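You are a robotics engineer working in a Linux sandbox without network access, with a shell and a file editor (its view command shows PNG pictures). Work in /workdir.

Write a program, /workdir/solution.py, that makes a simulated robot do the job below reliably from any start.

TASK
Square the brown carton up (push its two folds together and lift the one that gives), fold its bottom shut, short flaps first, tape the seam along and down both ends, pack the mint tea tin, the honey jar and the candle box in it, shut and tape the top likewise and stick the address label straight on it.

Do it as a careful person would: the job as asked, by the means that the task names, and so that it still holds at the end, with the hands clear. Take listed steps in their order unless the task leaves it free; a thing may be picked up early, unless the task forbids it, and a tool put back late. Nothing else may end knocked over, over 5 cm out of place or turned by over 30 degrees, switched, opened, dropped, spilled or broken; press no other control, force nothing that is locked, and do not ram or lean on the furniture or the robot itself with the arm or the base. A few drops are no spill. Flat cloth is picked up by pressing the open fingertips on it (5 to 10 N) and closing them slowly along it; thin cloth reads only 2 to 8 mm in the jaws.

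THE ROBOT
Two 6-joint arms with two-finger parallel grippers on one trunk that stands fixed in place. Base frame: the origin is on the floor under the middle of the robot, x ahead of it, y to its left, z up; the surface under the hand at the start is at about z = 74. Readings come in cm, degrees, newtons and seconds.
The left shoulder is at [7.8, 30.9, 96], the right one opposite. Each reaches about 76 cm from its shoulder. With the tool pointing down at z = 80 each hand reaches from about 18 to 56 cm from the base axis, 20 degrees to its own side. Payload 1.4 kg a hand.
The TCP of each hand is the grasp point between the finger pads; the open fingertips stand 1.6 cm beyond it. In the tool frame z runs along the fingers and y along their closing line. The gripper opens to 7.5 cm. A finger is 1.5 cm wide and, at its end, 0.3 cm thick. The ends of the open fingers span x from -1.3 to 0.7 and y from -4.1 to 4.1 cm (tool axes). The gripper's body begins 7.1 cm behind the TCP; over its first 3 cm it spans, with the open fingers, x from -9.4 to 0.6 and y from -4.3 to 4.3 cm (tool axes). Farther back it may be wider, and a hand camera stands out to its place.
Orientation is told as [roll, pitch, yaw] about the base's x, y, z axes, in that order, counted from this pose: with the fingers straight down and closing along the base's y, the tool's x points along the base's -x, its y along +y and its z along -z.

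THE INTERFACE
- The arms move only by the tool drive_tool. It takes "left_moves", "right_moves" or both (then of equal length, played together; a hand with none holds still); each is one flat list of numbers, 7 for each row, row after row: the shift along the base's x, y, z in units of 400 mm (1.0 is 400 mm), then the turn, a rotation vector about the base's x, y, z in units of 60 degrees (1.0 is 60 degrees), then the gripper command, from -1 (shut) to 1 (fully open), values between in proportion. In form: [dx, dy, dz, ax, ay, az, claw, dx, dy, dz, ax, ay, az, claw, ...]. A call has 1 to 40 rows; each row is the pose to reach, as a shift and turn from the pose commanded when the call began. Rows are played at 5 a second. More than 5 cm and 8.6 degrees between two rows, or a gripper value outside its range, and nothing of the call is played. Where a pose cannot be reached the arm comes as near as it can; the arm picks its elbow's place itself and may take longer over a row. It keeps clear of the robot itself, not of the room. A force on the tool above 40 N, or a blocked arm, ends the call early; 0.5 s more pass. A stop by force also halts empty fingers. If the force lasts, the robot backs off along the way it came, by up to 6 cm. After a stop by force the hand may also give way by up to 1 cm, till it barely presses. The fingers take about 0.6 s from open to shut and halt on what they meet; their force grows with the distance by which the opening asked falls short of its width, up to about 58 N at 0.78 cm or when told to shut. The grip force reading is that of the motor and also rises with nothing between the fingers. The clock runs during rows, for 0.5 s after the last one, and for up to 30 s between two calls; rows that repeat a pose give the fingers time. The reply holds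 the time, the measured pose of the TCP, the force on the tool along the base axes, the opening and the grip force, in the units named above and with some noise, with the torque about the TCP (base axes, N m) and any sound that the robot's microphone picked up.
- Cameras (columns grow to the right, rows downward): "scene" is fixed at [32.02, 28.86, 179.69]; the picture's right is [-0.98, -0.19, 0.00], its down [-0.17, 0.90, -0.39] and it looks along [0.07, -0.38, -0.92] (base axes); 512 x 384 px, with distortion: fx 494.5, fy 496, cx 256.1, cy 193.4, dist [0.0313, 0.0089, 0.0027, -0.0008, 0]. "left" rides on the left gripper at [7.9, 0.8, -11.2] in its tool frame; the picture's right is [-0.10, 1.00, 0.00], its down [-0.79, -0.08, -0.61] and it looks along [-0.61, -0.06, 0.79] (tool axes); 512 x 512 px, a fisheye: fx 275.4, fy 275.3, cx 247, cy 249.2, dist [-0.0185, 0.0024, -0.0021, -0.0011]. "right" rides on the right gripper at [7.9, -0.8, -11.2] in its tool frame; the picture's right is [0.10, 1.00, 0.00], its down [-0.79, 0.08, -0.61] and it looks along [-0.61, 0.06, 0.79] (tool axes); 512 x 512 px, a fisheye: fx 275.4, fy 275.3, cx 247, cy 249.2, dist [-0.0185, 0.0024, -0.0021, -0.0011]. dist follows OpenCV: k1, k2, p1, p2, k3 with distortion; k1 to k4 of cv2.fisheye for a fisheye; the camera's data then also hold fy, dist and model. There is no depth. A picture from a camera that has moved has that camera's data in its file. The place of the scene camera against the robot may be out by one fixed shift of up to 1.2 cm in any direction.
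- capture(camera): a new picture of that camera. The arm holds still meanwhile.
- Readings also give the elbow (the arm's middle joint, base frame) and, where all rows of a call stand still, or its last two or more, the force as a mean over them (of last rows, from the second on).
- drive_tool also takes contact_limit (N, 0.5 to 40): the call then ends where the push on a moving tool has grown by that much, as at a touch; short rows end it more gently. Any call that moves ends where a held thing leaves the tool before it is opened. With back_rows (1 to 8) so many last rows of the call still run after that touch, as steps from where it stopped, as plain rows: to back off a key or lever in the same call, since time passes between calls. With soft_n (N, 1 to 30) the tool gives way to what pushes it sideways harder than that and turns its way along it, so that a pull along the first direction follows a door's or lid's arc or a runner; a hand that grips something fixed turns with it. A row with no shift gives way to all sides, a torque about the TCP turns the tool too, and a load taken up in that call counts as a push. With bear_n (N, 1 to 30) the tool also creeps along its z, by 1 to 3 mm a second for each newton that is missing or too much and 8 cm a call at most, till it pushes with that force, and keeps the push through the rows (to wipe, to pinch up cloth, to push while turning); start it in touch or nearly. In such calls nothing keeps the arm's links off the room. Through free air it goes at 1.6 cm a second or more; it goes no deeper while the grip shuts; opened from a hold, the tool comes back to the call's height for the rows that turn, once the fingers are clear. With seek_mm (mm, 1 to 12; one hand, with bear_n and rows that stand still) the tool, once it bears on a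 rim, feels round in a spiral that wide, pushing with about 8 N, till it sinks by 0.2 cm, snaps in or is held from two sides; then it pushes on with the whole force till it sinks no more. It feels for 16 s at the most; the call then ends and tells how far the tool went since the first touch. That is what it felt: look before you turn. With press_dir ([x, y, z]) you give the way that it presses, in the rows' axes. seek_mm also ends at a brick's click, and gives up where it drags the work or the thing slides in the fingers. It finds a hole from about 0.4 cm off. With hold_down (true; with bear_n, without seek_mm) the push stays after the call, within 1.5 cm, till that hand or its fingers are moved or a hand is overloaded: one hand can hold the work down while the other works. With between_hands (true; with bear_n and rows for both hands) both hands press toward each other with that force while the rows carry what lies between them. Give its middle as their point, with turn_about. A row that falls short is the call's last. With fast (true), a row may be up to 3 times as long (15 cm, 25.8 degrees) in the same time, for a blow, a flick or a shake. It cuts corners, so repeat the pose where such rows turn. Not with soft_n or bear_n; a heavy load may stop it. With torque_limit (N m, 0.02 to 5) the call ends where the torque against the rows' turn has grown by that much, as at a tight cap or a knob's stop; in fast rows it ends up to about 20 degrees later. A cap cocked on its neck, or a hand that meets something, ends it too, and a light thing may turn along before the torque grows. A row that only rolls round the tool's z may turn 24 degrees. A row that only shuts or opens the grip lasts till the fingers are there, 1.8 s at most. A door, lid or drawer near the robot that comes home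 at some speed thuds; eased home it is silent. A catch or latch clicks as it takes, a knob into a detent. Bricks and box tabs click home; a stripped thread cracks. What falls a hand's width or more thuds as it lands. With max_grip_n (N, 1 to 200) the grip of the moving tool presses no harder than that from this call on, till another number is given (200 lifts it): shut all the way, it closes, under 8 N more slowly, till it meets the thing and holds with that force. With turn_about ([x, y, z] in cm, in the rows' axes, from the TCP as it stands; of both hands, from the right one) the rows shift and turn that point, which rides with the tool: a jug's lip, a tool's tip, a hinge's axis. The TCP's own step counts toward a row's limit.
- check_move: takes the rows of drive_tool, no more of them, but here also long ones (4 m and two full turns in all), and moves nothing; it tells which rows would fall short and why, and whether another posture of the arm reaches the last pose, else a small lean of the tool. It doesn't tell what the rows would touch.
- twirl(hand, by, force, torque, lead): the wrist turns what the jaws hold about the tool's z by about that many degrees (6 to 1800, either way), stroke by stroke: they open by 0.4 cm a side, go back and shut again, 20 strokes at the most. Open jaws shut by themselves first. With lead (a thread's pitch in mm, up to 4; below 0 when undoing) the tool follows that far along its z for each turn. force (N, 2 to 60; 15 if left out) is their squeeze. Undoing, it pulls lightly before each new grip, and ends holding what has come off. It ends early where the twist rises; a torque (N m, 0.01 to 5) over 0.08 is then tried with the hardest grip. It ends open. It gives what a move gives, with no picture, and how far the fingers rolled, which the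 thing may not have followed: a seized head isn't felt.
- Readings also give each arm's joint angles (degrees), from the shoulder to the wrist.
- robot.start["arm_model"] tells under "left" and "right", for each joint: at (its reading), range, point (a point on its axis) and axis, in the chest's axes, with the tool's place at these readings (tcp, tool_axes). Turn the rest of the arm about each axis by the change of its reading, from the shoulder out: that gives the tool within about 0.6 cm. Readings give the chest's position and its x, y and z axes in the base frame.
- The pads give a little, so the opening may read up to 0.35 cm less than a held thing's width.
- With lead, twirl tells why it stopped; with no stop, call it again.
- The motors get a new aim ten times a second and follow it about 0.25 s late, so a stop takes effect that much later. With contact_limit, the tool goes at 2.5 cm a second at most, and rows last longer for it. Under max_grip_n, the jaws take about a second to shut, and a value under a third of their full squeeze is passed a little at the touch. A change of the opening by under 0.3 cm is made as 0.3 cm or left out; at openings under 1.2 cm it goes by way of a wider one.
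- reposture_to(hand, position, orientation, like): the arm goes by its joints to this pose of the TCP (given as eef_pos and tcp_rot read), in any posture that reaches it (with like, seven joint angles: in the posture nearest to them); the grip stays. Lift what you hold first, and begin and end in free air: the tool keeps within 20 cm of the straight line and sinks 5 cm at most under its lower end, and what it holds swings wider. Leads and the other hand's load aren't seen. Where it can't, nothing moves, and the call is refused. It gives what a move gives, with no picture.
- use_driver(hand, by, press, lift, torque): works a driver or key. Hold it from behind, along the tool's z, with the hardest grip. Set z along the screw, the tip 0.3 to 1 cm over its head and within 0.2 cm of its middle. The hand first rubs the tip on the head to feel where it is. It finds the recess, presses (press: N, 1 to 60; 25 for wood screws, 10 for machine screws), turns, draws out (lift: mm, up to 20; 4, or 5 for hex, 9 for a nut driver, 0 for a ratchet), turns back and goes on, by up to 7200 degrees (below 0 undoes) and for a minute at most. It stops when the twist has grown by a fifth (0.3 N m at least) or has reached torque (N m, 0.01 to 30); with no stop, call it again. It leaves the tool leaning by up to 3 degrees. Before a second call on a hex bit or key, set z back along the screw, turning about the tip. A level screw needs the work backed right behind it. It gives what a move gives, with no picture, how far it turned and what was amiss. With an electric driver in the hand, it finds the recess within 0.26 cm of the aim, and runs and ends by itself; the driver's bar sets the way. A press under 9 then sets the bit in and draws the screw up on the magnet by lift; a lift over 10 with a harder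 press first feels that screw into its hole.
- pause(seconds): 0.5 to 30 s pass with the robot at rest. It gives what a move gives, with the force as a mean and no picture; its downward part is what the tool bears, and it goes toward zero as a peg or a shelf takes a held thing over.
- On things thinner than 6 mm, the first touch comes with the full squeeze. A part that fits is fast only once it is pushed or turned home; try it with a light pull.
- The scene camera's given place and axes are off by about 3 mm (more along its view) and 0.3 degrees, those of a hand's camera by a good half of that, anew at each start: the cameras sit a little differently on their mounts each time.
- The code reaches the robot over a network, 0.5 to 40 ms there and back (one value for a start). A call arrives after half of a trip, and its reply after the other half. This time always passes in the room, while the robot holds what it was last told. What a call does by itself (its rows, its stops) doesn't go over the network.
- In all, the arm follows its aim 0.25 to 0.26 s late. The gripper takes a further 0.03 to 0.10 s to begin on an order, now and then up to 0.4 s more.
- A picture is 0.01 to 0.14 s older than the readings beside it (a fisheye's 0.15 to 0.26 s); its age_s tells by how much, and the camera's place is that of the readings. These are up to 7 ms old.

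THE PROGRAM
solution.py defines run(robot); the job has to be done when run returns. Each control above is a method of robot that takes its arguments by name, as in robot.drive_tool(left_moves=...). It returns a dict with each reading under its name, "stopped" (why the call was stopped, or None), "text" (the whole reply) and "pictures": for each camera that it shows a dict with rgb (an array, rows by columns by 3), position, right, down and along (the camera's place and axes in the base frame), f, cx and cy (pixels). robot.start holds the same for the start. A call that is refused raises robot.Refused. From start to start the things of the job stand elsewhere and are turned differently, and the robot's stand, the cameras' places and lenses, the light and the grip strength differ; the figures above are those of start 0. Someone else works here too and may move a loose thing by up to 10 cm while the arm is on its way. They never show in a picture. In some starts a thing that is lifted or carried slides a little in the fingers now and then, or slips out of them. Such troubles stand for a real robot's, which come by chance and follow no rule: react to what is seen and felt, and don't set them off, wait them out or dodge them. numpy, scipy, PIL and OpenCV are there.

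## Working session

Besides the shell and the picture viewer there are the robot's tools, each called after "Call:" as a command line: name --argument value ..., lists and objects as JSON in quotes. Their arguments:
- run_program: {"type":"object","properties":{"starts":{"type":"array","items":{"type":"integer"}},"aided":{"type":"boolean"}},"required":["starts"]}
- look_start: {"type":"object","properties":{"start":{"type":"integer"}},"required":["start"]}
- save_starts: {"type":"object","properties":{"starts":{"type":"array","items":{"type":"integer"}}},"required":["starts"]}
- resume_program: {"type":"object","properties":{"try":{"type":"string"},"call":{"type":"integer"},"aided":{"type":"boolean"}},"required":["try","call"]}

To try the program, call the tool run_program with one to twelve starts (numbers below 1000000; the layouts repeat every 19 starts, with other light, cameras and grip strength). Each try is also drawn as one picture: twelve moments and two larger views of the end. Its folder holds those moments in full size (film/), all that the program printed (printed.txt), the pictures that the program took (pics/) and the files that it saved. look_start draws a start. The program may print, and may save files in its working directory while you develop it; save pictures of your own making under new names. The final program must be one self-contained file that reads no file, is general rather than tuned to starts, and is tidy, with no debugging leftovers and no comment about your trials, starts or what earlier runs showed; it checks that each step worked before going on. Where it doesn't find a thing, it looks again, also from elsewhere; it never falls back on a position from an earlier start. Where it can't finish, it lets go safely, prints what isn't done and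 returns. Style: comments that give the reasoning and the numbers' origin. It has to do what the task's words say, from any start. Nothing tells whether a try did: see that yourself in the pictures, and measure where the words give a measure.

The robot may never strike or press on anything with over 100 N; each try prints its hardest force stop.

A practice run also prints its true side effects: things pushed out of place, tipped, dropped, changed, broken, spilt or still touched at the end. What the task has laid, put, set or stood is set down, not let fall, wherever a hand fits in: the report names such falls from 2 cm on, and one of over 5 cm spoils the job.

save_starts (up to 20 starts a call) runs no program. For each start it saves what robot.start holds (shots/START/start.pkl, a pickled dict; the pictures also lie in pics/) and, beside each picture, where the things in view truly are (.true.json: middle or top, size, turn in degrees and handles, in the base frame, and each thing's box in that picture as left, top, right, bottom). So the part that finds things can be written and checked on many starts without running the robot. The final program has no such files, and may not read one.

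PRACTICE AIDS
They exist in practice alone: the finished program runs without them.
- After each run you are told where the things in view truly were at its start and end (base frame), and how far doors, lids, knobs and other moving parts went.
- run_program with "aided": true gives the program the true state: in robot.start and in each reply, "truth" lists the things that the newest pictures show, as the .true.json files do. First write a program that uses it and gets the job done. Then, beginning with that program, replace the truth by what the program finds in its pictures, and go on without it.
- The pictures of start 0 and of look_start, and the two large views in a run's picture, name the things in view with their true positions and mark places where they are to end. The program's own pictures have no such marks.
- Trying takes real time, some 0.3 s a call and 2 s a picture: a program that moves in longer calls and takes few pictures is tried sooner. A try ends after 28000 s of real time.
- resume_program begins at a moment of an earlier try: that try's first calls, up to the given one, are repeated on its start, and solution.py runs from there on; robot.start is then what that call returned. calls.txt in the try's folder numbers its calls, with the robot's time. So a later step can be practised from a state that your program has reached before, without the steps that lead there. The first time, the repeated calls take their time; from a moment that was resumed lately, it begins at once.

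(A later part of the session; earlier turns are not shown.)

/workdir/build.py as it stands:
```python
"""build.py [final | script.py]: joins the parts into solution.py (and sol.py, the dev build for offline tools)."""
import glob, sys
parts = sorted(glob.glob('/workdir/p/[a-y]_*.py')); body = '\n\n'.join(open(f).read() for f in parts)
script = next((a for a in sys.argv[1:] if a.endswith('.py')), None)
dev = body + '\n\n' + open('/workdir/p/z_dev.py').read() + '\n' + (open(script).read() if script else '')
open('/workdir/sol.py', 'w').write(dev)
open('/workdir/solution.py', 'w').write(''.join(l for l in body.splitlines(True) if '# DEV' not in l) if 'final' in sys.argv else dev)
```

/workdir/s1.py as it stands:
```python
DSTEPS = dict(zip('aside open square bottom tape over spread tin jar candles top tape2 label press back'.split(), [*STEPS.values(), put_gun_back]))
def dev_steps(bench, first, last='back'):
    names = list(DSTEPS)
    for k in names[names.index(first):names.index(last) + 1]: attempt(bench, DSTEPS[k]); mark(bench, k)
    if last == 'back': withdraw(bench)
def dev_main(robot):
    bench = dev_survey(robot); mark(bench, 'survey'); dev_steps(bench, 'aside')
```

```bash
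cd /workdir && python3 build.py s1.py && (python3 t2.py 0 2 4 > /tmp/d1.txt 2>&1 & python3 t2.py 1 3 18 > /tmp/d2.txt 2>&1; wait); cut -c1-60 /tmp/d1.txt /tmp/d2.txt; grep -ho "tape| .\{0,60\}$\|!!.*" /tmp/d1.txt /tmp/d2.txt; cat p/l_pack.py
```

```text
0 69s  @40,-30,-89(2) @42,-64,19(2) asid| @41,-30,-89(2) 11/
2 68s  @39,-25,-91(2) @44,-60,32(4) asid| @39,-25,-91(2) 14/
4 68s  @39,-32,-87(3) @41,-65,28(6) asid| @38,-32,-88(3) 14/
1 69s  @38,-28,-91(1) @41,-64,25(5) asid| @38,-28,-90(1) 41/
3 67s  @40,-25,-95(1) @34,-58,11(4) asid| @40,-25,-95(1) 11/
18 64s  @41,-21,-85(0) @37,-56,25(1) asid| @41,-21,-84(0) 13
tape| 2295 labe| 0 pres| back|
tape| 2336 labe| 0 pres| back|
tape| 2069 labe| 0 pres| back|
tape| 2041 labe| 0 pres| back|
tape| 2045 labe| 0 pres| back|
tape| 2132 labe| 0 pres| back|
# ---------------------------------------------------------------- packing

GOODS = (TIN, JAR, CANDLES)
TRAY_FLOOR, CARTON_FLOOR = 0.6, 0.75      # above the table
# For each good: its size, the turn after which it looks the same, and the ranges of u and v for its middle in the carton.
# All stand crosswise. The right end stays free, so that the flap there can be bent in far enough to stay down.
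PACKING = {TIN.name: ((5, 5, 6.8), 90, (-7.6, -7), (2.8, 4)), JAR.name: ((5, 5, 6.4), 1, (-7.5, -6.2), (-4, -2.8)),
           CANDLES.name: ((9, 4.6, 5), 180, (-0.8, 0.8), (-4, 4))}


def packing_place(bench, arm):
    """A hand can reach straight down only near its shoulder. The flaps are spread, but must leave it a way to the goods."""
    room = [rectangle(0, 0, 0, LENGTH, WIDTH, 4), rectangle(0, 0, 8, LENGTH + 6, WIDTH + 6, 4)]
    return bench.best_place(bench.carton, (37, -13 if arm is bench.left else -22, -56), (1.5, 2, 4), balls(np.vstack(room)[:, 0], 3),
                            lambda places: 2 * np.maximum(norm(places[:, :2] - shoulder(arm.side)[:2]) - 54, 0) ** 2)


def plan_packing(bench, arm, carton, good):
    """A cost, the grip in the good's frame, and the tool's pose and the good's place as it is set down in the carton."""
    size, period, u_range, v_range = PACKING[good.name]
    size, gap, space = vec(*size), size[1] + 1, bench.space(good.name, 'carton').plus(carton.boxes())
    shell = grid([-1, 0, 1], [-1, 0, 1], [0.3, 0.65, 1]) * size * (0.5, 0.5, 1) * ((0.8, 0.8, 1) if period == 1 else 1)

    def poses(x):
        """x: the grip's turn, lean, depth and offset; the good's turn in the carton, its two tilts and its place."""
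        turn, lean, depth, offset, final, tilt_u, tilt_v, u, v = x.T
        G = rz(np.round(turn / period) * period) @ ry(lean) @ DOWN
        g = point_of(offset, 0, size[2] - depth) - G @ TIP
        final = 90 + np.round((final - 90) / period) * period
        R = carton.R @ rx(tilt_u) @ ry(tilt_v) @ rz(final)
        foot = carton.at() + point_of(u, v, 0) @ carton.R.T
        foot[:, 2] = TABLE + CARTON_FLOOR - (grid([-1, 1], [-1, 1], [0]) * size / 2 @ R.transpose(0, 2, 1))[..., 2].min(1)
        return (g, G), (foot, R), final

    def cost(x):
        (g, G), (foot, R), _ = poses(x)
        points = foot[:, None] + shell @ R.transpose(0, 2, 1)
        total = (x[:, 1] / 50) ** 2 + 2 * (2.2 - x[:, 2]) + (x[:, 3] / 2) ** 2 + (x[:, 5] ** 2 + x[:, 6] ** 2) / 100
        u, v, _ = ((points - carton.at()) @ carton.R).T
        total += 9 * np.maximum(np.maximum(u - 3.3, abs(v) + 0.5 - WIDTH / 2).max(0), 0) ** 2 + 99 * (abs(v).max(0) > WIDTH / 2)
        take, leave = (good.at(0, 0, TRAY_FLOOR) + g @ good.R.T, good.R @ G), (foot + apply(R, g), R @ G)
        total += sum(strain(arm.solve(*pose)[1]) for pose in (take, raised(take, 7), leave, raised(leave, 4))) / 2
        best = np.argsort(total)[:300]
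        total[best] += 9 * np.maximum(1.2 - box_distance(points[best], space.things).min(1), 0) ** 2 - 999
        for pose, wider in (leave, 0), (raised(leave, 3), 0), (take, 1), (raised(take, 3.5), 1), (raised(take, 7.5), 1):
            total = posture_cost(arm, *pose, gap + wider, space, total, room=1.5, keep=200)
        return total + 999

    slack = (size[0] - 5) / 2
    x, least = search(cost, (-180, -45, 1.3, -slack, -180, -15, -15, u_range[0], v_range[0]),
                      (180, 45, 2.2, slack, 180, 15, 15, u_range[1], v_range[1]), 8000, 6)
    cost(x[None]); print('  pack', good.name, arm.name, x, '%.0f' % least)  # DEV
    (g, G), (foot, R), final = poses(x[None])
    place = replace(good, x=foot[0, 0], y=foot[0, 1], yaw=carton.yaw + final[0], z=TABLE + CARTON_FLOOR - TRAY_FLOOR)
    return least, (g[0] + TRAY_FLOOR * Z, G[0]), (foot[0] + R[0] @ g[0], R[0] @ G[0]), place


def way_out(bench, arm, pose, up, gap, name):
    """Poses from a set-down to above the flaps. The higher the hand is, the more it may swing. up: of the good, in the tool frame."""
    stages, space = [], bench.space(name).beside(bench.rig.other(arm))
    for height in range(3, 19, 3):
        swing = RANDOM.random((400, 1)) * ((height - 3) / 15) ** 0.7
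        rotations = turned(RANDOM.normal(0, 30, (400, 3)) * swing) @ pose[1]
        positions = pose[0] + Z * height + RANDOM.normal(0, (4, 4, 0), (400, 3)) * swing
        stages.append((positions, rotations, 10 * (1 - (rotations @ up)[:, 2]), space))
    return thread(arm, stages, gap, 6, 200)[0]


def take_good(bench, arm, name, grip):
    size = vec(*PACKING[name][0])
    filling = grid(np.linspace(-1, 1, int(size[0] / 2)), [-1, 1], [0, 0.5, 1]) * (size - 2) * (0.5, 0.5, 1) + (1 + TRAY_FLOOR) * Z
    park(bench.rig, bench.rig.other(arm), bench.space())
    pick_up(bench, arm, name, grip, (size[1] + 2, size[1] - 0.05), 20, balls(filling, 1.15), (2, filling.mean(0)))


def resting(good, tip, floor):
    """The good as it stands (tip 0) or lies (90) on a floor that high above the table, with its middle over the same point."""
    R, model = rz(good.yaw) @ ry(tip), good if good.name != JAR.name else LYING_JAR if tip else JAR
    x, y, z = vec(*good.at(*good.middle)[:2], TABLE + floor + abs(R[2]) @ PACKING[good.name][0] / 2) - R @ good.middle
    return replace(model, x=x, y=y, z=z, yaw=good.yaw, tip=tip)


def find_again(bench, name):
    """Looks for a good that may have slipped out of the fingers, and may then lie any way round."""
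    good, others = bench.things[name], bench.others(name)
    for far, distance in ((15, 32), (30, 42)):
        views = [View(bench.view(arm, good.at(), bench.space(), Z + 0.5 * way, distance), bench.rig)
                 for arm in bench.rig.arms for way in (arm.side * X, arm.side * Y)]
        fits = [locate(views, resting(good, tip, TRAY_FLOOR), far, 180, others, z=0.6) for tip in (0, 90)]
        scores = [score + colour_score(views, replace(found, x=vec(found.x)))[0] for found, score in fits]
        report_fits(bench, fits, scores)  # DEV
        if max(scores) > 0.42:
            found = fits[np.argmax(scores)][0]
            on_table = box_distance(vec(*found.at(*found.middle)[:2], TABLE), boxes_of(others)) > 1
            # It lies no lower than the floor that it is on, but may lie higher on the tray's rim.
            return bench.note(replace(found, z=max(found.z, resting(found, found.tip, 0 if on_table else TRAY_FLOOR).z)))
    raise Trouble(f'the {name} is not to be seen')


def plan_righting(bench, arm, good):
    """A cost, the grip for a toppled good, and its next place on the tray: upright, or else lying so that it can be stood up.

    To turn it by a quarter, the hand has to lean one way as it grips, and the other way as it lets go.
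    """
    space, gap = bench.space(good.name), PACKING[good.name][0][1] + 2
    grips = np.array([ry(lean - good.tip) @ rz(flip) @ DOWN for lean in range(-40, 71, 5) for flip in (0, 180)])
    spots = bench.things[TRAY.name].placed(grid([0, -6, 6], [0, -2.3, 2.3], [5]))      # clear of the tray's rim
    x, y, _ = spots[np.minimum(box_distance(spots, boxes_of(bench.others(good.name, TRAY.name))), 7).argmax()]
    places = [resting(replace(good, x=x, y=y, yaw=yaw, tip=0), tip, TRAY_FLOOR) for tip in (0, 90) for yaw in range(0, 360, 10)]

    def costs(place):
        pose = tip_at(place.at(*good.middle), place.R @ grips)
        return sum(posture_cost(arm, *raised(pose, by), gap, space, room=1.2) for by in (0, 3.5, 7.5))

    righted, only_moved = np.split(np.array([costs(place) for place in places]), 2)
    total = costs(good) + np.vstack([righted, only_moved + 15 + (only_moved + righted.min(0)).min(1, keepdims=True)])
    i, j = np.unravel_index(total.argmin(), total.shape)
    print('  right', good.name, arm.name, 'tip', good.tip, '>', places[i].tip, 'yaw %.0f >' % good.yaw, places[i].yaw, 'lean', j // 2 * 5 - 40, j % 2, 'cost %.0f' % total[i, j])  # DEV
    return total[i, j], tip_at(good.middle, grips[j]), places[i]


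def set_upright(bench, name):
    plan = []

    def grip(good):
        cost, *plan[:] = plan_righting(bench, arm, good)
        if cost > 60 + 50 * bench.failures:
            raise Trouble(f'no hand can get at the {name} where it has fallen')
        return plan[0]

    for _ in range(3):
        arm = min(bench.rig.arms, key=lambda arm: plan_righting(bench, arm, bench.things[name])[0])
        take_good(bench, arm, name, grip)
        if not set_down(bench, arm, plan[1]).tip:
            return
    raise Trouble(f'the {name} cannot be stood up again')


def put_in(bench, arm, name):
    rig, gap, plan = bench.rig, PACKING[name][0][1] + 1, []

    def grip(good):
        cost, *plan[:] = plan_packing(bench, arm, bench.carton, good)
        if cost > 45 + 30 * bench.failures:
            raise Trouble(f'the {arm.name} hand cannot set the {name} into the carton')
        return plan[0]

    take_good(bench, arm, name, grip)
    (_, G), leave, place = plan
    way = way_out(bench, arm, leave, G[2], gap, name)
    travel(rig, arm, way[-1], bench.space(name), upright=G[2])
    rig.settle(arm)
    if not stands_at(bench.carton, bench.look(bench.carton, arm)):
        raise Trouble('the carton has been moved')
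    rig.move(arm, *way[::-1], step=1.2)
    rig.settle(arm)
    rig.move(arm, leave, step=0.5, hold=2)
    arm.let_go()
    bench.note(place)
    rig.jaws(arm, gap)
    rig.move(arm, *way, step=1.5, hold=2)
    bench.look(place, arm, least=0.2)


def pack(bench, name):
    """Packs a good with the hand that has more room for it. From then on the good counts as part of the carton."""
    def bother(choice):
        return plan_packing(bench, *choice, bench.things[name])[0] + 8 * (choice[1] is not bench.carton)

    def inside(up_to):
        u, v, _ = ((bench.things[name].edges()[0] - bench.carton.at()) @ bench.carton.R).T
        return u.mean() > -LENGTH / 2 and abs(v.mean()) < WIDTH / 2 and u.max() < up_to

    # The right flap's edge comes down at u = 4.3, and can shove the candle box a little. The others have to leave room for that.
    limit = (4.3 if name == CANDLES.name else -1.3) + bench.failures / 2
    if bench.failures:
        find_again(bench, name)
    # What has toppled in its place and cannot be got out again is left so.
    if bench.things[name].tip and (bench.failures < 3 or not inside(limit)):
        set_upright(bench, name)
    if not inside(limit):
        choices = [(arm, bench.carton) for arm in bench.rig.arms]
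        if not inside(LENGTH / 2 + 1):
            choices += [(arm, packing_place(bench, arm)) for arm in bench.rig.arms]
        arm, place = min(choices, key=bother)
        stand_up(bench, place, 1)
        put_in(bench, arm, name)
    if not inside(limit):
        raise Trouble(f'the {name} is not in its place in the carton')
    carton = bench.carton
    filling = [((centre - carton.at()) @ carton.R, carton.R.T @ R, half) for centre, R, half in bench.things.pop(name).boxes()]
    bench.note(replace(carton, contents=(*carton.contents, *filling)))
```

```bash
cd /workdir && cp -r p p_bak_ctx13 && python3 build.py final && python3 lint.py; wc solution.py; grep -n "DEV\|print(\|open(\|pickle\|traceback" solution.py
```

```text
unused globals []
2839 lines 142040 bytes; >120: 127 >140: 0 >150: 0 139
[(2827, "print(f'Nothing is done: {trouble}.')"), (2835, 'print(f\'Not done: {", ".join(list(steps)[number:])}. Reason:')]
  2838  19470 142040 solution.py
2827:        print(f'Nothing is done: {trouble}.')
2835:                print(f'Not done: {", ".join(list(steps)[number:])}. Reason: {trouble}.')
```

Call:
run_program --starts '[4009,4010,4011,4012,4013,4014,4015,4016]'

```text
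start 4009: the program ran to its end; ended at 1546 s after 1576 calls; force stops 0; side effects: none; picture: runs/144_start4009/film.png
truly, at the start (base frame, cm): brown carton middle [40.9, -18.6, 74.2], turned -93.0 degrees; mint tea tin middle [34.6, 16.5, 78.0], turned -92.0 degrees; brown carton inside top [36.7, -18.4, 81.8], turned -93.0 degrees; honey jar middle [34.4, 9.1, 77.8], turned -92.0 degrees; candle box middle [34.1, 1.7, 77.1], turned -2.0 degrees; address label middle [53.9, 17.1, 81.5], turned -107.0 degrees; brown carton left bottom flap middle [32.8, -14.7, 74.8], turned to 0.0 degrees (shut 90.0, open 0.0); brown carton front bottom flap middle [32.3, -18.1, 74.2], turned to 0.0 degrees (shut 90.0, open 0.0); brown carton left wall middle [41.1, -15.1, 74.8], turned to 2.0 degrees (shut 90.0, open 0.0); brown carton back bottom flap middle [31.4, -33.1, 75.1], turned to 0.0 degrees (shut 90.0, open 0.0); brown carton back wall middle [40.0, -33.6, 75.1], turned to 178.0 degrees (shut 90.0, open 0.0); brown carton left top flap middle [49.3, -15.6, 74.8], turned to 0.0 degrees (shut 90.0, open 0.0); brown carton front top flap middle [49.5, -19.1, 74.2], turned to 0.0 degrees (shut 90.0, open 0.0); gift tray middle [34.4, 9.1, 74.7], turned -92.0 degrees; brown carton back top flap middle [48.6, -34.1, 75.1], turned to 0.0 degrees (shut 90.0, open 0.0); label feeder middle [56.4, 16.3, 77.7], turned -107.0 degrees
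truly, at the end (base frame, cm): brown carton middle [43.8, -14.4, 79.0], turned -55.0 degrees; address label middle [35.0, -20.5, 84.1], turned -144.0 degrees; brown carton back top flap middle [34.7, -21.5, 83.8], turned to 90.1 degrees (shut 90.0, open 0.0); brown carton right top flap middle [41.8, -25.2, 82.9], turned to 97.2 degrees (shut 90.0, open 0.0); brown carton back wall middle [31.6, -23.7, 79.0], turned to 92.4 degrees (shut 90.0, open 0.0); red tape gun middle [44.8, -52.5, 76.9], turned -6.0 degrees; brown carton right wall middle [44.1, -28.2, 79.0], turned to 87.6 degrees (shut 90.0, open 0.0); brown carton front top flap middle [40.7, -16.6, 83.9], turned to 88.9 degrees (shut 90.0, open 0.0); brown carton left top flap middle [33.5, -12.9, 83.4], turned to 89.8 degrees (shut 90.0, open 0.0); brown carton back bottom flap middle [34.7, -21.5, 74.2], turned to 90.0 degrees (shut 90.0, open 0.0); brown carton left wall middle [31.2, -9.9, 79.0], turned to 87.6 degrees (shut 90.0, open 0.0)
truly, parts that move: brown carton left bottom flap turns from 90 (shut) to 0 (open) degrees: 0 at the start, 0 to 153.9 on the way, 89.7 at the end; brown carton front bottom flap turns from 90 (shut) to 0 (open) degrees: 0 at the start, -52.3 to 90.4 on the way, 90 at the end; brown carton left wall turns from 90 (shut) to 0 (open) degrees: 2 at the start, 2 to 135 on the way, 87.6 at the end; brown carton back bottom flap turns from 90 (shut) to 0 (open) degrees: 0 at the start, -52.7 to 90.5 on the way, 90 at the end; brown carton back wall turns from 90 (shut) to 0 (open) degrees: 178 at the start, 45 to 178 on the way, 92.4 at the end; brown carton left top flap turns from 90 (shut) to 0 (open) degrees: 0 at the start, -60.5 to 105.9 on the way, 89.8 at the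 end; brown carton front top flap turns from 90 (shut) to 0 (open) degrees: 0 at the start, -60.1 to 90.3 on the way, 88.9 at the end; brown carton back top flap turns from 90 (shut) to 0 (open) degrees: 0 at the start, -56 to 90.5 on the way, 90.1 at the end

start 4010: the program ran to its end; ended at 1693 s after 1736 calls; force stops 0; side effects: none; picture: runs/144_start4010/film.png
truly, at the start (base frame, cm): mint tea tin middle [26.2, 20.3, 78.0], turned -75.0 degrees; brown carton inside top [29.2, -16.3, 81.8], turned -116.0 degrees; honey jar middle [28.1, 13.2, 77.8], turned -75.0 degrees; candle box middle [30.0, 6.0, 77.1], turned 15.0 degrees; address label middle [45.9, 7.9, 81.5], turned -99.0 degrees; brown carton left wall middle [34.6, -15.0, 74.8], turned to 2.0 degrees (shut 90.0, open 0.0); brown carton left bottom flap middle [27.2, -11.3, 74.8], turned to 0.0 degrees (shut 90.0, open 0.0); brown carton front bottom flap middle [25.3, -14.3, 74.2], turned to 0.0 degrees (shut 90.0, open 0.0); gift tray middle [28.1, 13.2, 74.7], turned -75.0 degrees; brown carton left top flap middle [42.0, -18.7, 74.8], turned to 0.0 degrees (shut 90.0, open 0.0); brown carton front top flap middle [40.7, -22.0, 74.2], turned to 0.0 degrees (shut 90.0, open 0.0); brown carton back wall middle [26.3, -31.6, 75.1], turned to 178.0 degrees (shut 90.0, open 0.0); brown carton back bottom flap middle [18.6, -27.7, 75.1], turned to 0.0 degrees (shut 90.0, open 0.0); label feeder middle [48.5, 7.6, 77.7], turned -99.0 degrees; brown carton back top flap middle [34.1, -35.4, 75.1], turned to 0.0 degrees (shut 90.0, open 0.0); leaflet middle [67.0, -26.2, 87.3], turned -100.0 degrees
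truly, at the end (base frame, cm): brown carton middle [43.9, -18.8, 79.0], turned -60.0 degrees; address label middle [34.6, -24.2, 84.2], turned -150.0 degrees; brown carton back top flap middle [34.2, -25.0, 83.8], turned to 90.1 degrees (shut 90.0, open 0.0); brown carton right top flap middle [40.9, -29.4, 82.9], turned to 98.1 degrees (shut 90.0, open 0.0); brown carton back wall middle [30.9, -26.9, 79.0], turned to 92.5 degrees (shut 90.0, open 0.0); brown carton right wall middle [42.9, -32.6, 79.0], turned to 87.5 degrees (shut 90.0, open 0.0); red tape gun middle [35.9, -57.6, 76.9], turned -18.0 degrees; brown carton front top flap middle [40.6, -20.7, 83.9], turned to 87.9 degrees (shut 90.0, open 0.0); brown carton left top flap middle [33.8, -16.4, 83.4], turned to 89.8 degrees (shut 90.0, open 0.0); brown carton left wall middle [31.8, -13.2, 79.0], turned to 87.5 degrees (shut 90.0, open 0.0); gift tray middle [28.1, 13.2, 74.7], turned -75.0 degrees
truly, parts that move: brown carton left wall turns from 90 (shut) to 0 (open) degrees: 2 at the start, 2 to 135 on the way, 87.5 at the end; brown carton left bottom flap turns from 90 (shut) to 0 (open) degrees: 0 at the start, 0 to 159.3 on the way, 89.7 at the end; brown carton front bottom flap turns from 90 (shut) to 0 (open) degrees: 0 at the start, -48.7 to 90.5 on the way, 90 at the end; brown carton left top flap turns from 90 (shut) to 0 (open) degrees: 0 at the start, -60.7 to 103.9 on the way, 89.8 at the end; brown carton front top flap turns from 90 (shut) to 0 (open) degrees: 0 at the start, -55 to 89.8 on the way, 87.9 at the end; brown carton back wall turns from 90 (shut) to 0 (open) degrees: 178 at the start, 45 to 178 on the way, 92.5 at the end; brown carton back bottom flap turns from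 90 (shut) to 0 (open) degrees: 0 at the start, -57.2 to 90 on the way, 90 at the end; brown carton back top flap turns from 90 (shut) to 0 (open) degrees: 0 at the start, -73.1 to 90.5 on the way, 90.1 at the end

start 4011: the program ran to its end; ended at 1640 s after 1635 calls; force stops 0; side effects: none; picture: runs/144_start4011/film.png
truly, at the start (base frame, cm): brown carton middle [33.2, -12.8, 74.2], turned -94.0 degrees; mint tea tin middle [28.1, 5.7, 78.0], turned 95.0 degrees; brown carton inside top [29.0, -12.5, 81.8], turned -94.0 degrees; honey jar middle [27.5, 13.1, 77.8], turned 95.0 degrees; candle box middle [26.8, 20.5, 77.1], turned -175.0 degrees; address label middle [42.4, 10.8, 81.5], turned -73.0 degrees; gift tray middle [27.5, 13.1, 74.7], turned 95.0 degrees; brown carton back wall middle [32.1, -27.8, 75.1], turned to 178.0 degrees (shut 90.0, open 0.0); label feeder middle [44.9, 11.6, 77.7], turned -73.0 degrees; brown carton back top flap middle [40.7, -28.4, 75.1], turned to 0.0 degrees (shut 90.0, open 0.0); brown carton back bottom flap middle [23.5, -27.1, 75.1], turned to 0.0 degrees (shut 90.0, open 0.0); brown carton left wall middle [33.5, -9.3, 74.8], turned to 2.0 degrees (shut 90.0, open 0.0); brown carton front top flap middle [41.8, -13.4, 74.2], turned to 0.0 degrees (shut 90.0, open 0.0); brown carton front bottom flap middle [24.6, -12.2, 74.2], turned to 0.0 degrees (shut 90.0, open 0.0); brown carton left top flap middle [41.7, -9.9, 74.8], turned to 0.0 degrees (shut 90.0, open 0.0); brown carton left bottom flap middle [25.3, -8.7, 74.8], turned to 0.0 degrees (shut 90.0, open 0.0)
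truly, at the end (base frame, cm): brown carton middle [44.9, -15.0, 79.0], turned -56.0 degrees; address label middle [36.5, -20.6, 84.2], turned -145.0 degrees; red tape gun middle [35.2, -52.6, 76.9], turned 11.0 degrees; brown carton back top flap middle [35.7, -21.9, 83.8], turned to 90.1 degrees (shut 90.0, open 0.0); brown carton right top flap middle [42.8, -25.7, 82.9], turned to 97.1 degrees (shut 90.0, open 0.0); brown carton back wall middle [32.6, -24.1, 79.0], turned to 92.4 degrees (shut 90.0, open 0.0); brown carton right wall middle [45.0, -28.8, 79.0], turned to 87.6 degrees (shut 90.0, open 0.0); brown carton front top flap middle [41.8, -17.1, 83.9], turned to 88.6 degrees (shut 90.0, open 0.0); brown carton left top flap middle [34.7, -13.3, 83.4], turned to 89.8 degrees (shut 90.0, open 0.0); brown carton left wall middle [32.5, -10.3, 79.0], turned to 87.6 degrees (shut 90.0, open 0.0); gift tray middle [27.5, 13.1, 74.7], turned 95.0 degrees
truly, parts that move: brown carton back wall turns from 90 (shut) to 0 (open) degrees: 178 at the start, 45 to 178 on the way, 92.4 at the end; brown carton back top flap turns from 90 (shut) to 0 (open) degrees: 0 at the start, -55.3 to 90.5 on the way, 90.1 at the end; brown carton back bottom flap turns from 90 (shut) to 0 (open) degrees: 0 at the start, -50.7 to 90.5 on the way, 90 at the end; brown carton left wall turns from 90 (shut) to 0 (open) degrees: 2 at the start, 2 to 135 on the way, 87.6 at the end; brown carton front top flap turns from 90 (shut) to 0 (open) degrees: 0 at the start, -60.6 to 88.6 on the way, 88.6 at the end; brown carton front bottom flap turns from 90 (shut) to 0 (open) degrees: 0 at the start, -54.2 to 90.4 on the way, 90 at the end; brown carton left top flap turns from 90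 (shut) to 0 (open) degrees: 0 at the start, -63.8 to 105.5 on the way, 89.8 at the end; brown carton left bottom flap turns from 90 (shut) to 0 (open) degrees: 0 at the start, -3.7 to 153.8 on the way, 89.7 at the end

start 4012: the program ran to its end; ended at 1695 s after 1717 calls; force stops 0; side effects: none; picture: runs/144_start4012/film.png
truly, at the start (base frame, cm): mint tea tin middle [31.1, 2.7, 78.0], turned 95.0 degrees; brown carton inside top [33.3, -16.0, 81.8], turned -90.0 degrees; honey jar middle [30.4, 10.1, 77.8], turned 95.0 degrees; candle box middle [29.7, 17.5, 77.1], turned -175.0 degrees; address label middle [49.4, 12.0, 81.5], turned -90.0 degrees; brown carton back wall middle [37.5, -31.0, 75.1], turned to 178.0 degrees (shut 90.0, open 0.0); gift tray middle [30.4, 10.1, 74.7], turned 95.0 degrees; brown carton back bottom flap middle [28.9, -31.0, 75.1], turned to 0.0 degrees (shut 90.0, open 0.0); brown carton left wall middle [37.5, -12.5, 74.8], turned to 2.0 degrees (shut 90.0, open 0.0); brown carton back top flap middle [46.2, -31.0, 75.1], turned to 0.0 degrees (shut 90.0, open 0.0); brown carton front bottom flap middle [28.9, -16.0, 74.2], turned to 0.0 degrees (shut 90.0, open 0.0); brown carton left bottom flap middle [29.3, -12.5, 74.8], turned to 0.0 degrees (shut 90.0, open 0.0); brown carton front top flap middle [46.2, -16.0, 74.2], turned to 0.0 degrees (shut 90.0, open 0.0); brown carton left top flap middle [45.8, -12.5, 74.8], turned to 0.0 degrees (shut 90.0, open 0.0); label feeder middle [52.0, 12.0, 77.7], turned -90.0 degrees; leaflet middle [69.0, -20.0, 87.3], turned -90.0 degrees
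truly, at the end (base frame, cm): brown carton middle [44.9, -15.1, 79.0], turned -57.0 degrees; address label middle [35.5, -20.5, 84.1], turned -147.0 degrees; brown carton back top flap middle [35.5, -21.9, 83.8], turned to 90.2 degrees (shut 90.0, open 0.0); brown carton right top flap middle [42.4, -25.9, 82.9], turned to 98.2 degrees (shut 90.0, open 0.0); brown carton back wall middle [32.3, -24.0, 79.0], turned to 92.5 degrees (shut 90.0, open 0.0); red tape gun middle [40.8, -55.6, 76.9], turned 1.0 degrees; brown carton right wall middle [44.6, -29.0, 79.0], turned to 87.5 degrees (shut 90.0, open 0.0); brown carton front top flap middle [41.7, -17.2, 83.9], turned to 88.9 degrees (shut 90.0, open 0.0); brown carton left top flap middle [34.7, -13.3, 83.4], turned to 89.8 degrees (shut 90.0, open 0.0); brown carton left wall middle [32.5, -10.1, 79.0], turned to 87.5 degrees (shut 90.0, open 0.0)
truly, parts that move: brown carton back wall turns from 90 (shut) to 0 (open) degrees: 178 at the start, 45 to 178 on the way, 92.5 at the end; brown carton back bottom flap turns from 90 (shut) to 0 (open) degrees: 0 at the start, -54.5 to 90.5 on the way, 90 at the end; brown carton left wall turns from 90 (shut) to 0 (open) degrees: 2 at the start, 2 to 135 on the way, 87.5 at the end; brown carton back top flap turns from 90 (shut) to 0 (open) degrees: 0 at the start, -59.3 to 90.5 on the way, 90.2 at the end; brown carton front bottom flap turns from 90 (shut) to 0 (open) degrees: 0 at the start, -50.9 to 90.4 on the way, 90 at the end; brown carton left bottom flap turns from 90 (shut) to 0 (open) degrees: 0 at the start, 0 to 153.4 on the way, 89.7 at the end; brown carton front top flap turns from 90 (shut) to 0 (open) degrees: 0 at the start, -59.8 to 90.3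 on the way, 88.9 at the end; brown carton left top flap turns from 90 (shut) to 0 (open) degrees: 0 at the start, -65.2 to 106.4 on the way, 89.8 at the end

start 4013: the program ran to its end; ended at 1561 s after 1568 calls; force stops 0; side effects: none; picture: runs/144_start4013/film.png
truly, at the start (base frame, cm): brown carton middle [39.3, -21.0, 74.2], turned -99.0 degrees; mint tea tin middle [34.9, 15.4, 78.0], turned -81.0 degrees; brown carton inside top [35.1, -20.4, 81.8], turned -99.0 degrees; honey jar middle [36.0, 8.1, 77.8], turned -81.0 degrees; candle box middle [37.1, 0.8, 77.1], turned 9.0 degrees; address label middle [54.2, 9.6, 81.5], turned -85.0 degrees; brown carton left bottom flap middle [31.7, -16.2, 74.8], turned to 0.0 degrees (shut 90.0, open 0.0); brown carton front bottom flap middle [30.7, -19.6, 74.2], turned to 0.0 degrees (shut 90.0, open 0.0); brown carton left wall middle [39.8, -17.6, 74.8], turned to 2.0 degrees (shut 90.0, open 0.0); brown carton back bottom flap middle [28.4, -34.4, 75.1], turned to 0.0 degrees (shut 90.0, open 0.0); brown carton back wall middle [36.9, -35.8, 75.1], turned to 178.0 degrees (shut 90.0, open 0.0); brown carton left top flap middle [48.0, -18.9, 74.8], turned to 0.0 degrees (shut 90.0, open 0.0); brown carton right bottom flap middle [28.2, -38.0, 74.4], turned to -0.0 degrees (shut 90.0, open 0.0); brown carton front top flap middle [47.8, -22.4, 74.2], turned to 0.0 degrees (shut 90.0, open 0.0); brown carton right wall middle [36.3, -39.3, 74.4], turned to 2.0 degrees (shut 90.0, open 0.0); brown carton back top flap middle [45.4, -37.2, 75.1], turned to 0.0 degrees (shut 90.0, open 0.0)
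truly, at the end (base frame, cm): brown carton middle [45.1, -14.4, 79.0], turned -55.0 degrees; address label middle [36.5, -19.7, 84.1], turned -145.0 degrees; brown carton back top flap middle [35.9, -21.5, 83.8], turned to 90.1 degrees (shut 90.0, open 0.0); brown carton right top flap middle [43.0, -25.2, 82.9], turned to 97.9 degrees (shut 90.0, open 0.0); brown carton back wall middle [32.8, -23.6, 79.0], turned to 92.4 degrees (shut 90.0, open 0.0); brown carton right wall middle [45.3, -28.2, 79.0], turned to 87.6 degrees (shut 90.0, open 0.0); brown carton front top flap middle [41.9, -16.6, 83.8], turned to 89.4 degrees (shut 90.0, open 0.0); red tape gun middle [45.8, -59.4, 76.9], turned 12.0 degrees; brown carton left top flap middle [34.9, -12.9, 83.4], turned to 89.8 degrees (shut 90.0, open 0.0); brown carton left wall middle [32.6, -9.8, 79.0], turned to 87.6 degrees (shut 90.0, open 0.0)
truly, parts that move: brown carton left bottom flap turns from 90 (shut) to 0 (open) degrees: 0 at the start, 0 to 154.9 on the way, 89.7 at the end; brown carton front bottom flap turns from 90 (shut) to 0 (open) degrees: 0 at the start, -52.4 to 90.4 on the way, 90 at the end; brown carton left wall turns from 90 (shut) to 0 (open) degrees: 2 at the start, 2 to 135 on the way, 87.6 at the end; brown carton back bottom flap turns from 90 (shut) to 0 (open) degrees: 0 at the start, -53.6 to 90.5 on the way, 90 at the end; brown carton back wall turns from 90 (shut) to 0 (open) degrees: 178 at the start, 45 to 178 on the way, 92.4 at the end; brown carton left top flap turns from 90 (shut) to 0 (open) degrees: 0 at the start, -63 to 106.3 on the way, 89.8 at the end; brown carton right bottom flap turns from 90 (shut) to 0 (open) degrees: -0 at the start, -0.2 to 160.9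 on the way, 93.9 at the end; brown carton front top flap turns from 90 (shut) to 0 (open) degrees: 0 at the start, -59.6 to 90.3 on the way, 89.4 at the end

start 4014: the program ran to its end; ended at 1553 s after 1549 calls; force stops 0; side effects: none; picture: runs/144_start4014/film.png
truly, at the start (base frame, cm): brown carton middle [43.8, -11.3, 74.2], turned -76.0 degrees; mint tea tin middle [36.4, 19.0, 78.0], turned 79.0 degrees; brown carton inside top [39.8, -12.3, 81.8], turned -76.0 degrees; honey jar middle [37.8, 26.3, 77.8], turned 79.0 degrees; candle box middle [39.2, 33.6, 77.1], turned 169.0 degrees; address label middle [54.4, 15.8, 81.5], turned -74.0 degrees; brown carton left bottom flap middle [35.0, -9.9, 74.8], turned to 0.0 degrees (shut 90.0, open 0.0); brown carton front bottom flap middle [35.5, -13.4, 74.2], turned to 0.0 degrees (shut 90.0, open 0.0); gift tray middle [37.8, 26.3, 74.7], turned 79.0 degrees; brown carton left wall middle [43.0, -7.9, 74.8], turned to 2.0 degrees (shut 90.0, open 0.0); brown carton back bottom flap middle [39.0, -27.9, 75.1], turned to 0.0 degrees (shut 90.0, open 0.0); label feeder middle [56.9, 16.5, 77.7], turned -74.0 degrees; brown carton left top flap middle [51.0, -6.0, 74.8], turned to 0.0 degrees (shut 90.0, open 0.0); brown carton right bottom flap middle [40.2, -31.3, 74.4], turned to -0.0 degrees (shut 90.0, open 0.0); brown carton back wall middle [47.4, -25.9, 75.1], turned to 178.0 degrees (shut 90.0, open 0.0); brown carton front top flap middle [52.2, -9.3, 74.2], turned to 0.0 degrees (shut 90.0, open 0.0)
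truly, at the end (base frame, cm): brown carton middle [44.2, -14.5, 79.0], turned -56.0 degrees; address label middle [35.6, -20.1, 84.0], turned -146.0 degrees; brown carton back top flap middle [35.0, -21.5, 83.8], turned to 90.2 degrees (shut 90.0, open 0.0); brown carton right top flap middle [42.0, -25.3, 83.0], turned to 96.0 degrees (shut 90.0, open 0.0); brown carton back wall middle [31.8, -23.6, 79.0], turned to 92.5 degrees (shut 90.0, open 0.0); brown carton right wall middle [44.3, -28.3, 79.0], turned to 87.5 degrees (shut 90.0, open 0.0); red tape gun middle [44.5, -54.9, 76.9], turned 2.0 degrees; gift tray middle [37.8, 26.3, 74.7], turned 79.0 degrees; brown carton front top flap middle [41.1, -16.6, 83.8], turned to 90.0 degrees (shut 90.0, open 0.0); brown carton left top flap middle [34.0, -12.8, 83.4], turned to 89.9 degrees (shut 90.0, open 0.0); brown carton back bottom flap middle [35.0, -21.5, 74.2], turned to 90.0 degrees (shut 90.0, open 0.0); brown carton left wall middle [31.8, -9.8, 79.0], turned to 87.5 degrees (shut 90.0, open 0.0)
truly, parts that move: brown carton left bottom flap turns from 90 (shut) to 0 (open) degrees: 0 at the start, -0.4 to 152 on the way, 89.7 at the end; brown carton front bottom flap turns from 90 (shut) to 0 (open) degrees: 0 at the start, -50.2 to 90.4 on the way, 90 at the end; brown carton left wall turns from 90 (shut) to 0 (open) degrees: 2 at the start, 2 to 135 on the way, 87.5 at the end; brown carton back bottom flap turns from 90 (shut) to 0 (open) degrees: 0 at the start, -55.8 to 90 on the way, 90 at the end; brown carton left top flap turns from 90 (shut) to 0 (open) degrees: 0 at the start, -60.4 to 104.2 on the way, 89.9 at the end; brown carton right bottom flap turns from 90 (shut) to 0 (open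) degrees: -0 at the start, -0 to 155.4 on the way, 91 at the end; brown carton back wall turns from 90 (shut) to 0 (open) degrees: 178 at the start, 45 to 178 on the way, 92.5 at the end; brown carton front top flap turns from 90 (shut) to 0 (open) degrees: 0 at the start, -58.5 to 90 on the way, 90 at the end

start 4015: the program ran to its end; ended at 1578 s after 1597 calls; force stops 0; side effects: none; picture: runs/144_start4015/film.png
truly, at the start (base frame, cm): mint tea tin middle [35.4, 23.8, 78.0], turned -97.0 degrees; brown carton inside top [45.4, -23.2, 81.8], turned -91.0 degrees; honey jar middle [34.5, 16.4, 77.8], turned -97.0 degrees; candle box middle [33.5, 9.1, 77.1], turned -7.0 degrees; address label middle [48.7, 3.5, 81.5], turned -83.0 degrees; brown carton left bottom flap middle [41.4, -19.6, 74.8], turned to 0.0 degrees (shut 90.0, open 0.0); brown carton front bottom flap middle [40.9, -23.1, 74.2], turned to 0.0 degrees (shut 90.0, open 0.0); gift tray middle [34.5, 16.4, 74.7], turned -97.0 degrees; brown carton left wall middle [49.6, -19.7, 74.8], turned to 2.0 degrees (shut 90.0, open 0.0); brown carton back bottom flap middle [40.7, -38.1, 75.1], turned to 0.0 degrees (shut 90.0, open 0.0); label feeder middle [51.3, 3.8, 77.7], turned -83.0 degrees; brown carton right bottom flap middle [41.0, -41.6, 74.4], turned to -0.0 degrees (shut 90.0, open 0.0); brown carton back wall middle [49.3, -38.2, 75.1], turned to 178.0 degrees (shut 90.0, open 0.0); brown carton left top flap middle [57.9, -19.9, 74.8], turned to 0.0 degrees (shut 90.0, open 0.0); brown carton front top flap middle [58.2, -23.4, 74.2], turned to 0.0 degrees (shut 90.0, open 0.0); brown carton right wall middle [49.2, -41.8, 74.4], turned to 2.0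 degrees (shut 90.0, open 0.0)
truly, at the end (base frame, cm): brown carton middle [44.9, -14.5, 79.0], turned -57.0 degrees; address label middle [36.3, -20.3, 84.1], turned -146.0 degrees; brown carton back top flap middle [35.6, -21.4, 83.8], turned to 90.1 degrees (shut 90.0, open 0.0); brown carton right top flap middle [42.6, -25.3, 82.9], turned to 97.3 degrees (shut 90.0, open 0.0); brown carton back wall middle [32.4, -23.5, 79.0], turned to 92.5 degrees (shut 90.0, open 0.0); brown carton right wall middle [44.8, -28.4, 79.0], turned to 87.5 degrees (shut 90.0, open 0.0); red tape gun middle [43.8, -62.4, 76.9], turned 6.0 degrees; brown carton front top flap middle [41.7, -16.6, 83.8], turned to 89.5 degrees (shut 90.0, open 0.0); brown carton left top flap middle [34.8, -12.8, 83.4], turned to 89.8 degrees (shut 90.0, open 0.0); brown carton back bottom flap middle [35.6, -21.4, 74.2], turned to 90.0 degrees (shut 90.0, open 0.0); gift tray middle [34.5, 16.4, 74.7], turned -97.0 degrees; brown carton left wall middle [32.5, -9.7, 79.0], turned to 87.5 degrees (shut 90.0, open 0.0)
truly, parts that move: brown carton left bottom flap turns from 90 (shut) to 0 (open) degrees: 0 at the start, -0.4 to 157.8 on the way, 89.7 at the end; brown carton front bottom flap turns from 90 (shut) to 0 (open) degrees: 0 at the start, -55.7 to 90.7 on the way, 90 at the end; brown carton left wall turns from 90 (shut) to 0 (open) degrees: 2 at the start, 2 to 135 on the way, 87.5 at the end; brown carton back bottom flap turns from 90 (shut) to 0 (open) degrees: 0 at the start, -49.1 to 90.3 on the way, 90 at the end; brown carton right bottom flap turns from 90 (shut) to 0 (open) degrees: -0 at the start, -0 to 158.9 on the way, 93.1 at the end; brown carton back wall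 turns from 90 (shut) to 0 (open) degrees: 178 at the start, 45 to 178 on the way, 92.5 at the end; brown carton left top flap turns from 90 (shut) to 0 (open) degrees: 0 at the start, -61.8 to 105.3 on the way, 89.8 at the end; brown carton front top flap turns from 90 (shut) to 0 (open) degrees: 0 at the start, -59.6 to 89.5 on the way, 89.5 at the end

start 4016: the program ran to its end; ended at 1942 s after 1928 calls; force stops 0; side effects: none; picture: runs/144_start4016/film.png
truly, at the start (base frame, cm): brown carton middle [29.7, -19.0, 74.2], turned -93.0 degrees; mint tea tin middle [31.7, 10.4, 78.0], turned 114.0 degrees; brown carton inside top [25.5, -18.7, 81.8], turned -93.0 degrees; honey jar middle [28.8, 17.1, 77.8], turned 114.0 degrees; candle box middle [25.8, 23.9, 77.1], turned -156.0 degrees; address label middle [44.7, 3.8, 81.5], turned -92.0 degrees; brown carton left wall middle [29.9, -15.5, 74.8], turned to 2.0 degrees (shut 90.0, open 0.0); brown carton left top flap middle [38.2, -15.9, 74.8], turned to 0.0 degrees (shut 90.0, open 0.0); brown carton front top flap middle [38.4, -19.5, 74.2], turned to 0.0 degrees (shut 90.0, open 0.0); gift tray middle [28.8, 17.1, 74.7], turned 114.0 degrees; brown carton back wall middle [28.9, -33.9, 75.1], turned to 178.0 degrees (shut 90.0, open 0.0); brown carton back top flap middle [37.5, -34.4, 75.1], turned to 0.0 degrees (shut 90.0, open 0.0); brown carton left bottom flap middle [21.7, -15.0, 74.8], turned to 0.0 degrees (shut 90.0, open 0.0); brown carton front bottom flap middle [21.1, -18.5, 74.2], turned to 0.0 degrees (shut 90.0, open 0.0); brown carton back bottom flap middle [20.3, -33.4, 75.1], turned to 0.0 degrees (shut 90.0, open 0.0); label feeder middle [47.2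, 3.7, 77.7], turned -92.0 degrees
truly, at the end (base frame, cm): brown carton middle [44.5, -18.5, 79.0], turned -59.0 degrees; address label middle [35.6, -22.8, 84.3], turned -149.0 degrees; brown carton back top flap middle [34.8, -24.9, 83.8], turned to 90.1 degrees (shut 90.0, open 0.0); brown carton right top flap middle [41.7, -29.1, 83.0], turned to 96.7 degrees (shut 90.0, open 0.0); brown carton back wall middle [31.6, -26.8, 79.0], turned to 91.8 degrees (shut 90.0, open 0.0); brown carton right wall middle [43.8, -32.3, 79.0], turned to 88.2 degrees (shut 90.0, open 0.0); red tape gun middle [33.1, -60.4, 76.9], turned 9.0 degrees; brown carton front top flap middle [41.2, -20.5, 83.9], turned to 88.7 degrees (shut 90.0, open 0.0); brown carton left top flap middle [34.3, -16.3, 83.4], turned to 89.8 degrees (shut 90.0, open 0.0); brown carton left wall middle [32.2, -13.1, 79.0], turned to 88.2 degrees (shut 90.0, open 0.0); gift tray middle [28.8, 17.1, 74.7], turned 114.0 degrees; leaflet middle [62.5, -26.2, 87.3], turned -82.0 degrees
truly, parts that move: brown carton left wall turns from 90 (shut) to 0 (open) degrees: 2 at the start, 2 to 135 on the way, 88.2 at the end; brown carton left top flap turns from 90 (shut) to 0 (open) degrees: 0 at the start, -60.7 to 103.4 on the way, 89.8 at the end; brown carton front top flap turns from 90 (shut) to 0 (open) degrees: 0 at the start, -61.4 to 88.7 on the way, 88.7 at the end; brown carton back wall turns from 90 (shut) to 0 (open) degrees: 178 at the start, 45 to 178 on the way, 91.8 at the end; brown carton back top flap turns from 90 (shut) to 0 (open) degrees: 0 at the start, -60.3 to 90.6 on the way, 90.1 at the end; brown carton left bottom flap turns from 90 (shut) to 0 (open) degrees: 0 at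 the start, 0 to 159.7 on the way, 89.7 at the end; brown carton front bottom flap turns from 90 (shut) to 0 (open) degrees: 0 at the start, -51.7 to 90.5 on the way, 90 at the end; brown carton back bottom flap turns from 90 (shut) to 0 (open) degrees: 0 at the start, -54.9 to 90.4 on the way, 90 at the end
```

```bash
cd /workdir && cp solution.py final_144.py && for d in runs/144_start*; do echo $d "[$(cat $d/printed.txt)]" $(ls $d/pics | wc -l); done; ls runs/144_start4009 runs/144_start4009/film; ls runs/144_start4009/pics | tail -8; sed -n 100,104p runs/144_start4009/calls.txt | cut -c1-300; grep -ho "stopped.\{0,90\}\|heard.\{0,60\}" runs/144_start*/calls.txt | sort | uniq -c | sort -rn | head
```

```text
runs/144_start4009 [] 322
runs/144_start4010 [] 364
runs/144_start4011 [] 354
runs/144_start4012 [] 372
runs/144_start4013 [] 322
runs/144_start4014 [] 324
runs/144_start4015 [] 336
runs/144_start4016 [] 444
runs/144_start4009:
calls.txt
film
film.png
pics
printed.txt
solution.py

runs/144_start4009/film:
00_0s.png
01_104s.png
02_232s.png
03_539s.png
04_746s.png
05_918s.png
06_1038s.png
07_1143s.png
08_1264s.png
09_1426s.png
10_1485s.png
11_1546s.png
984_right.json
984_right.png
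985_scene.json
985_scene.png
992_left.json
992_left.png
993_scene.json
993_scene.png
100 94.2 s capture
101 94.2 s check_move
102 98.9 s drive_tool
103 99.0 s capture
104 99.0 s check_move
```

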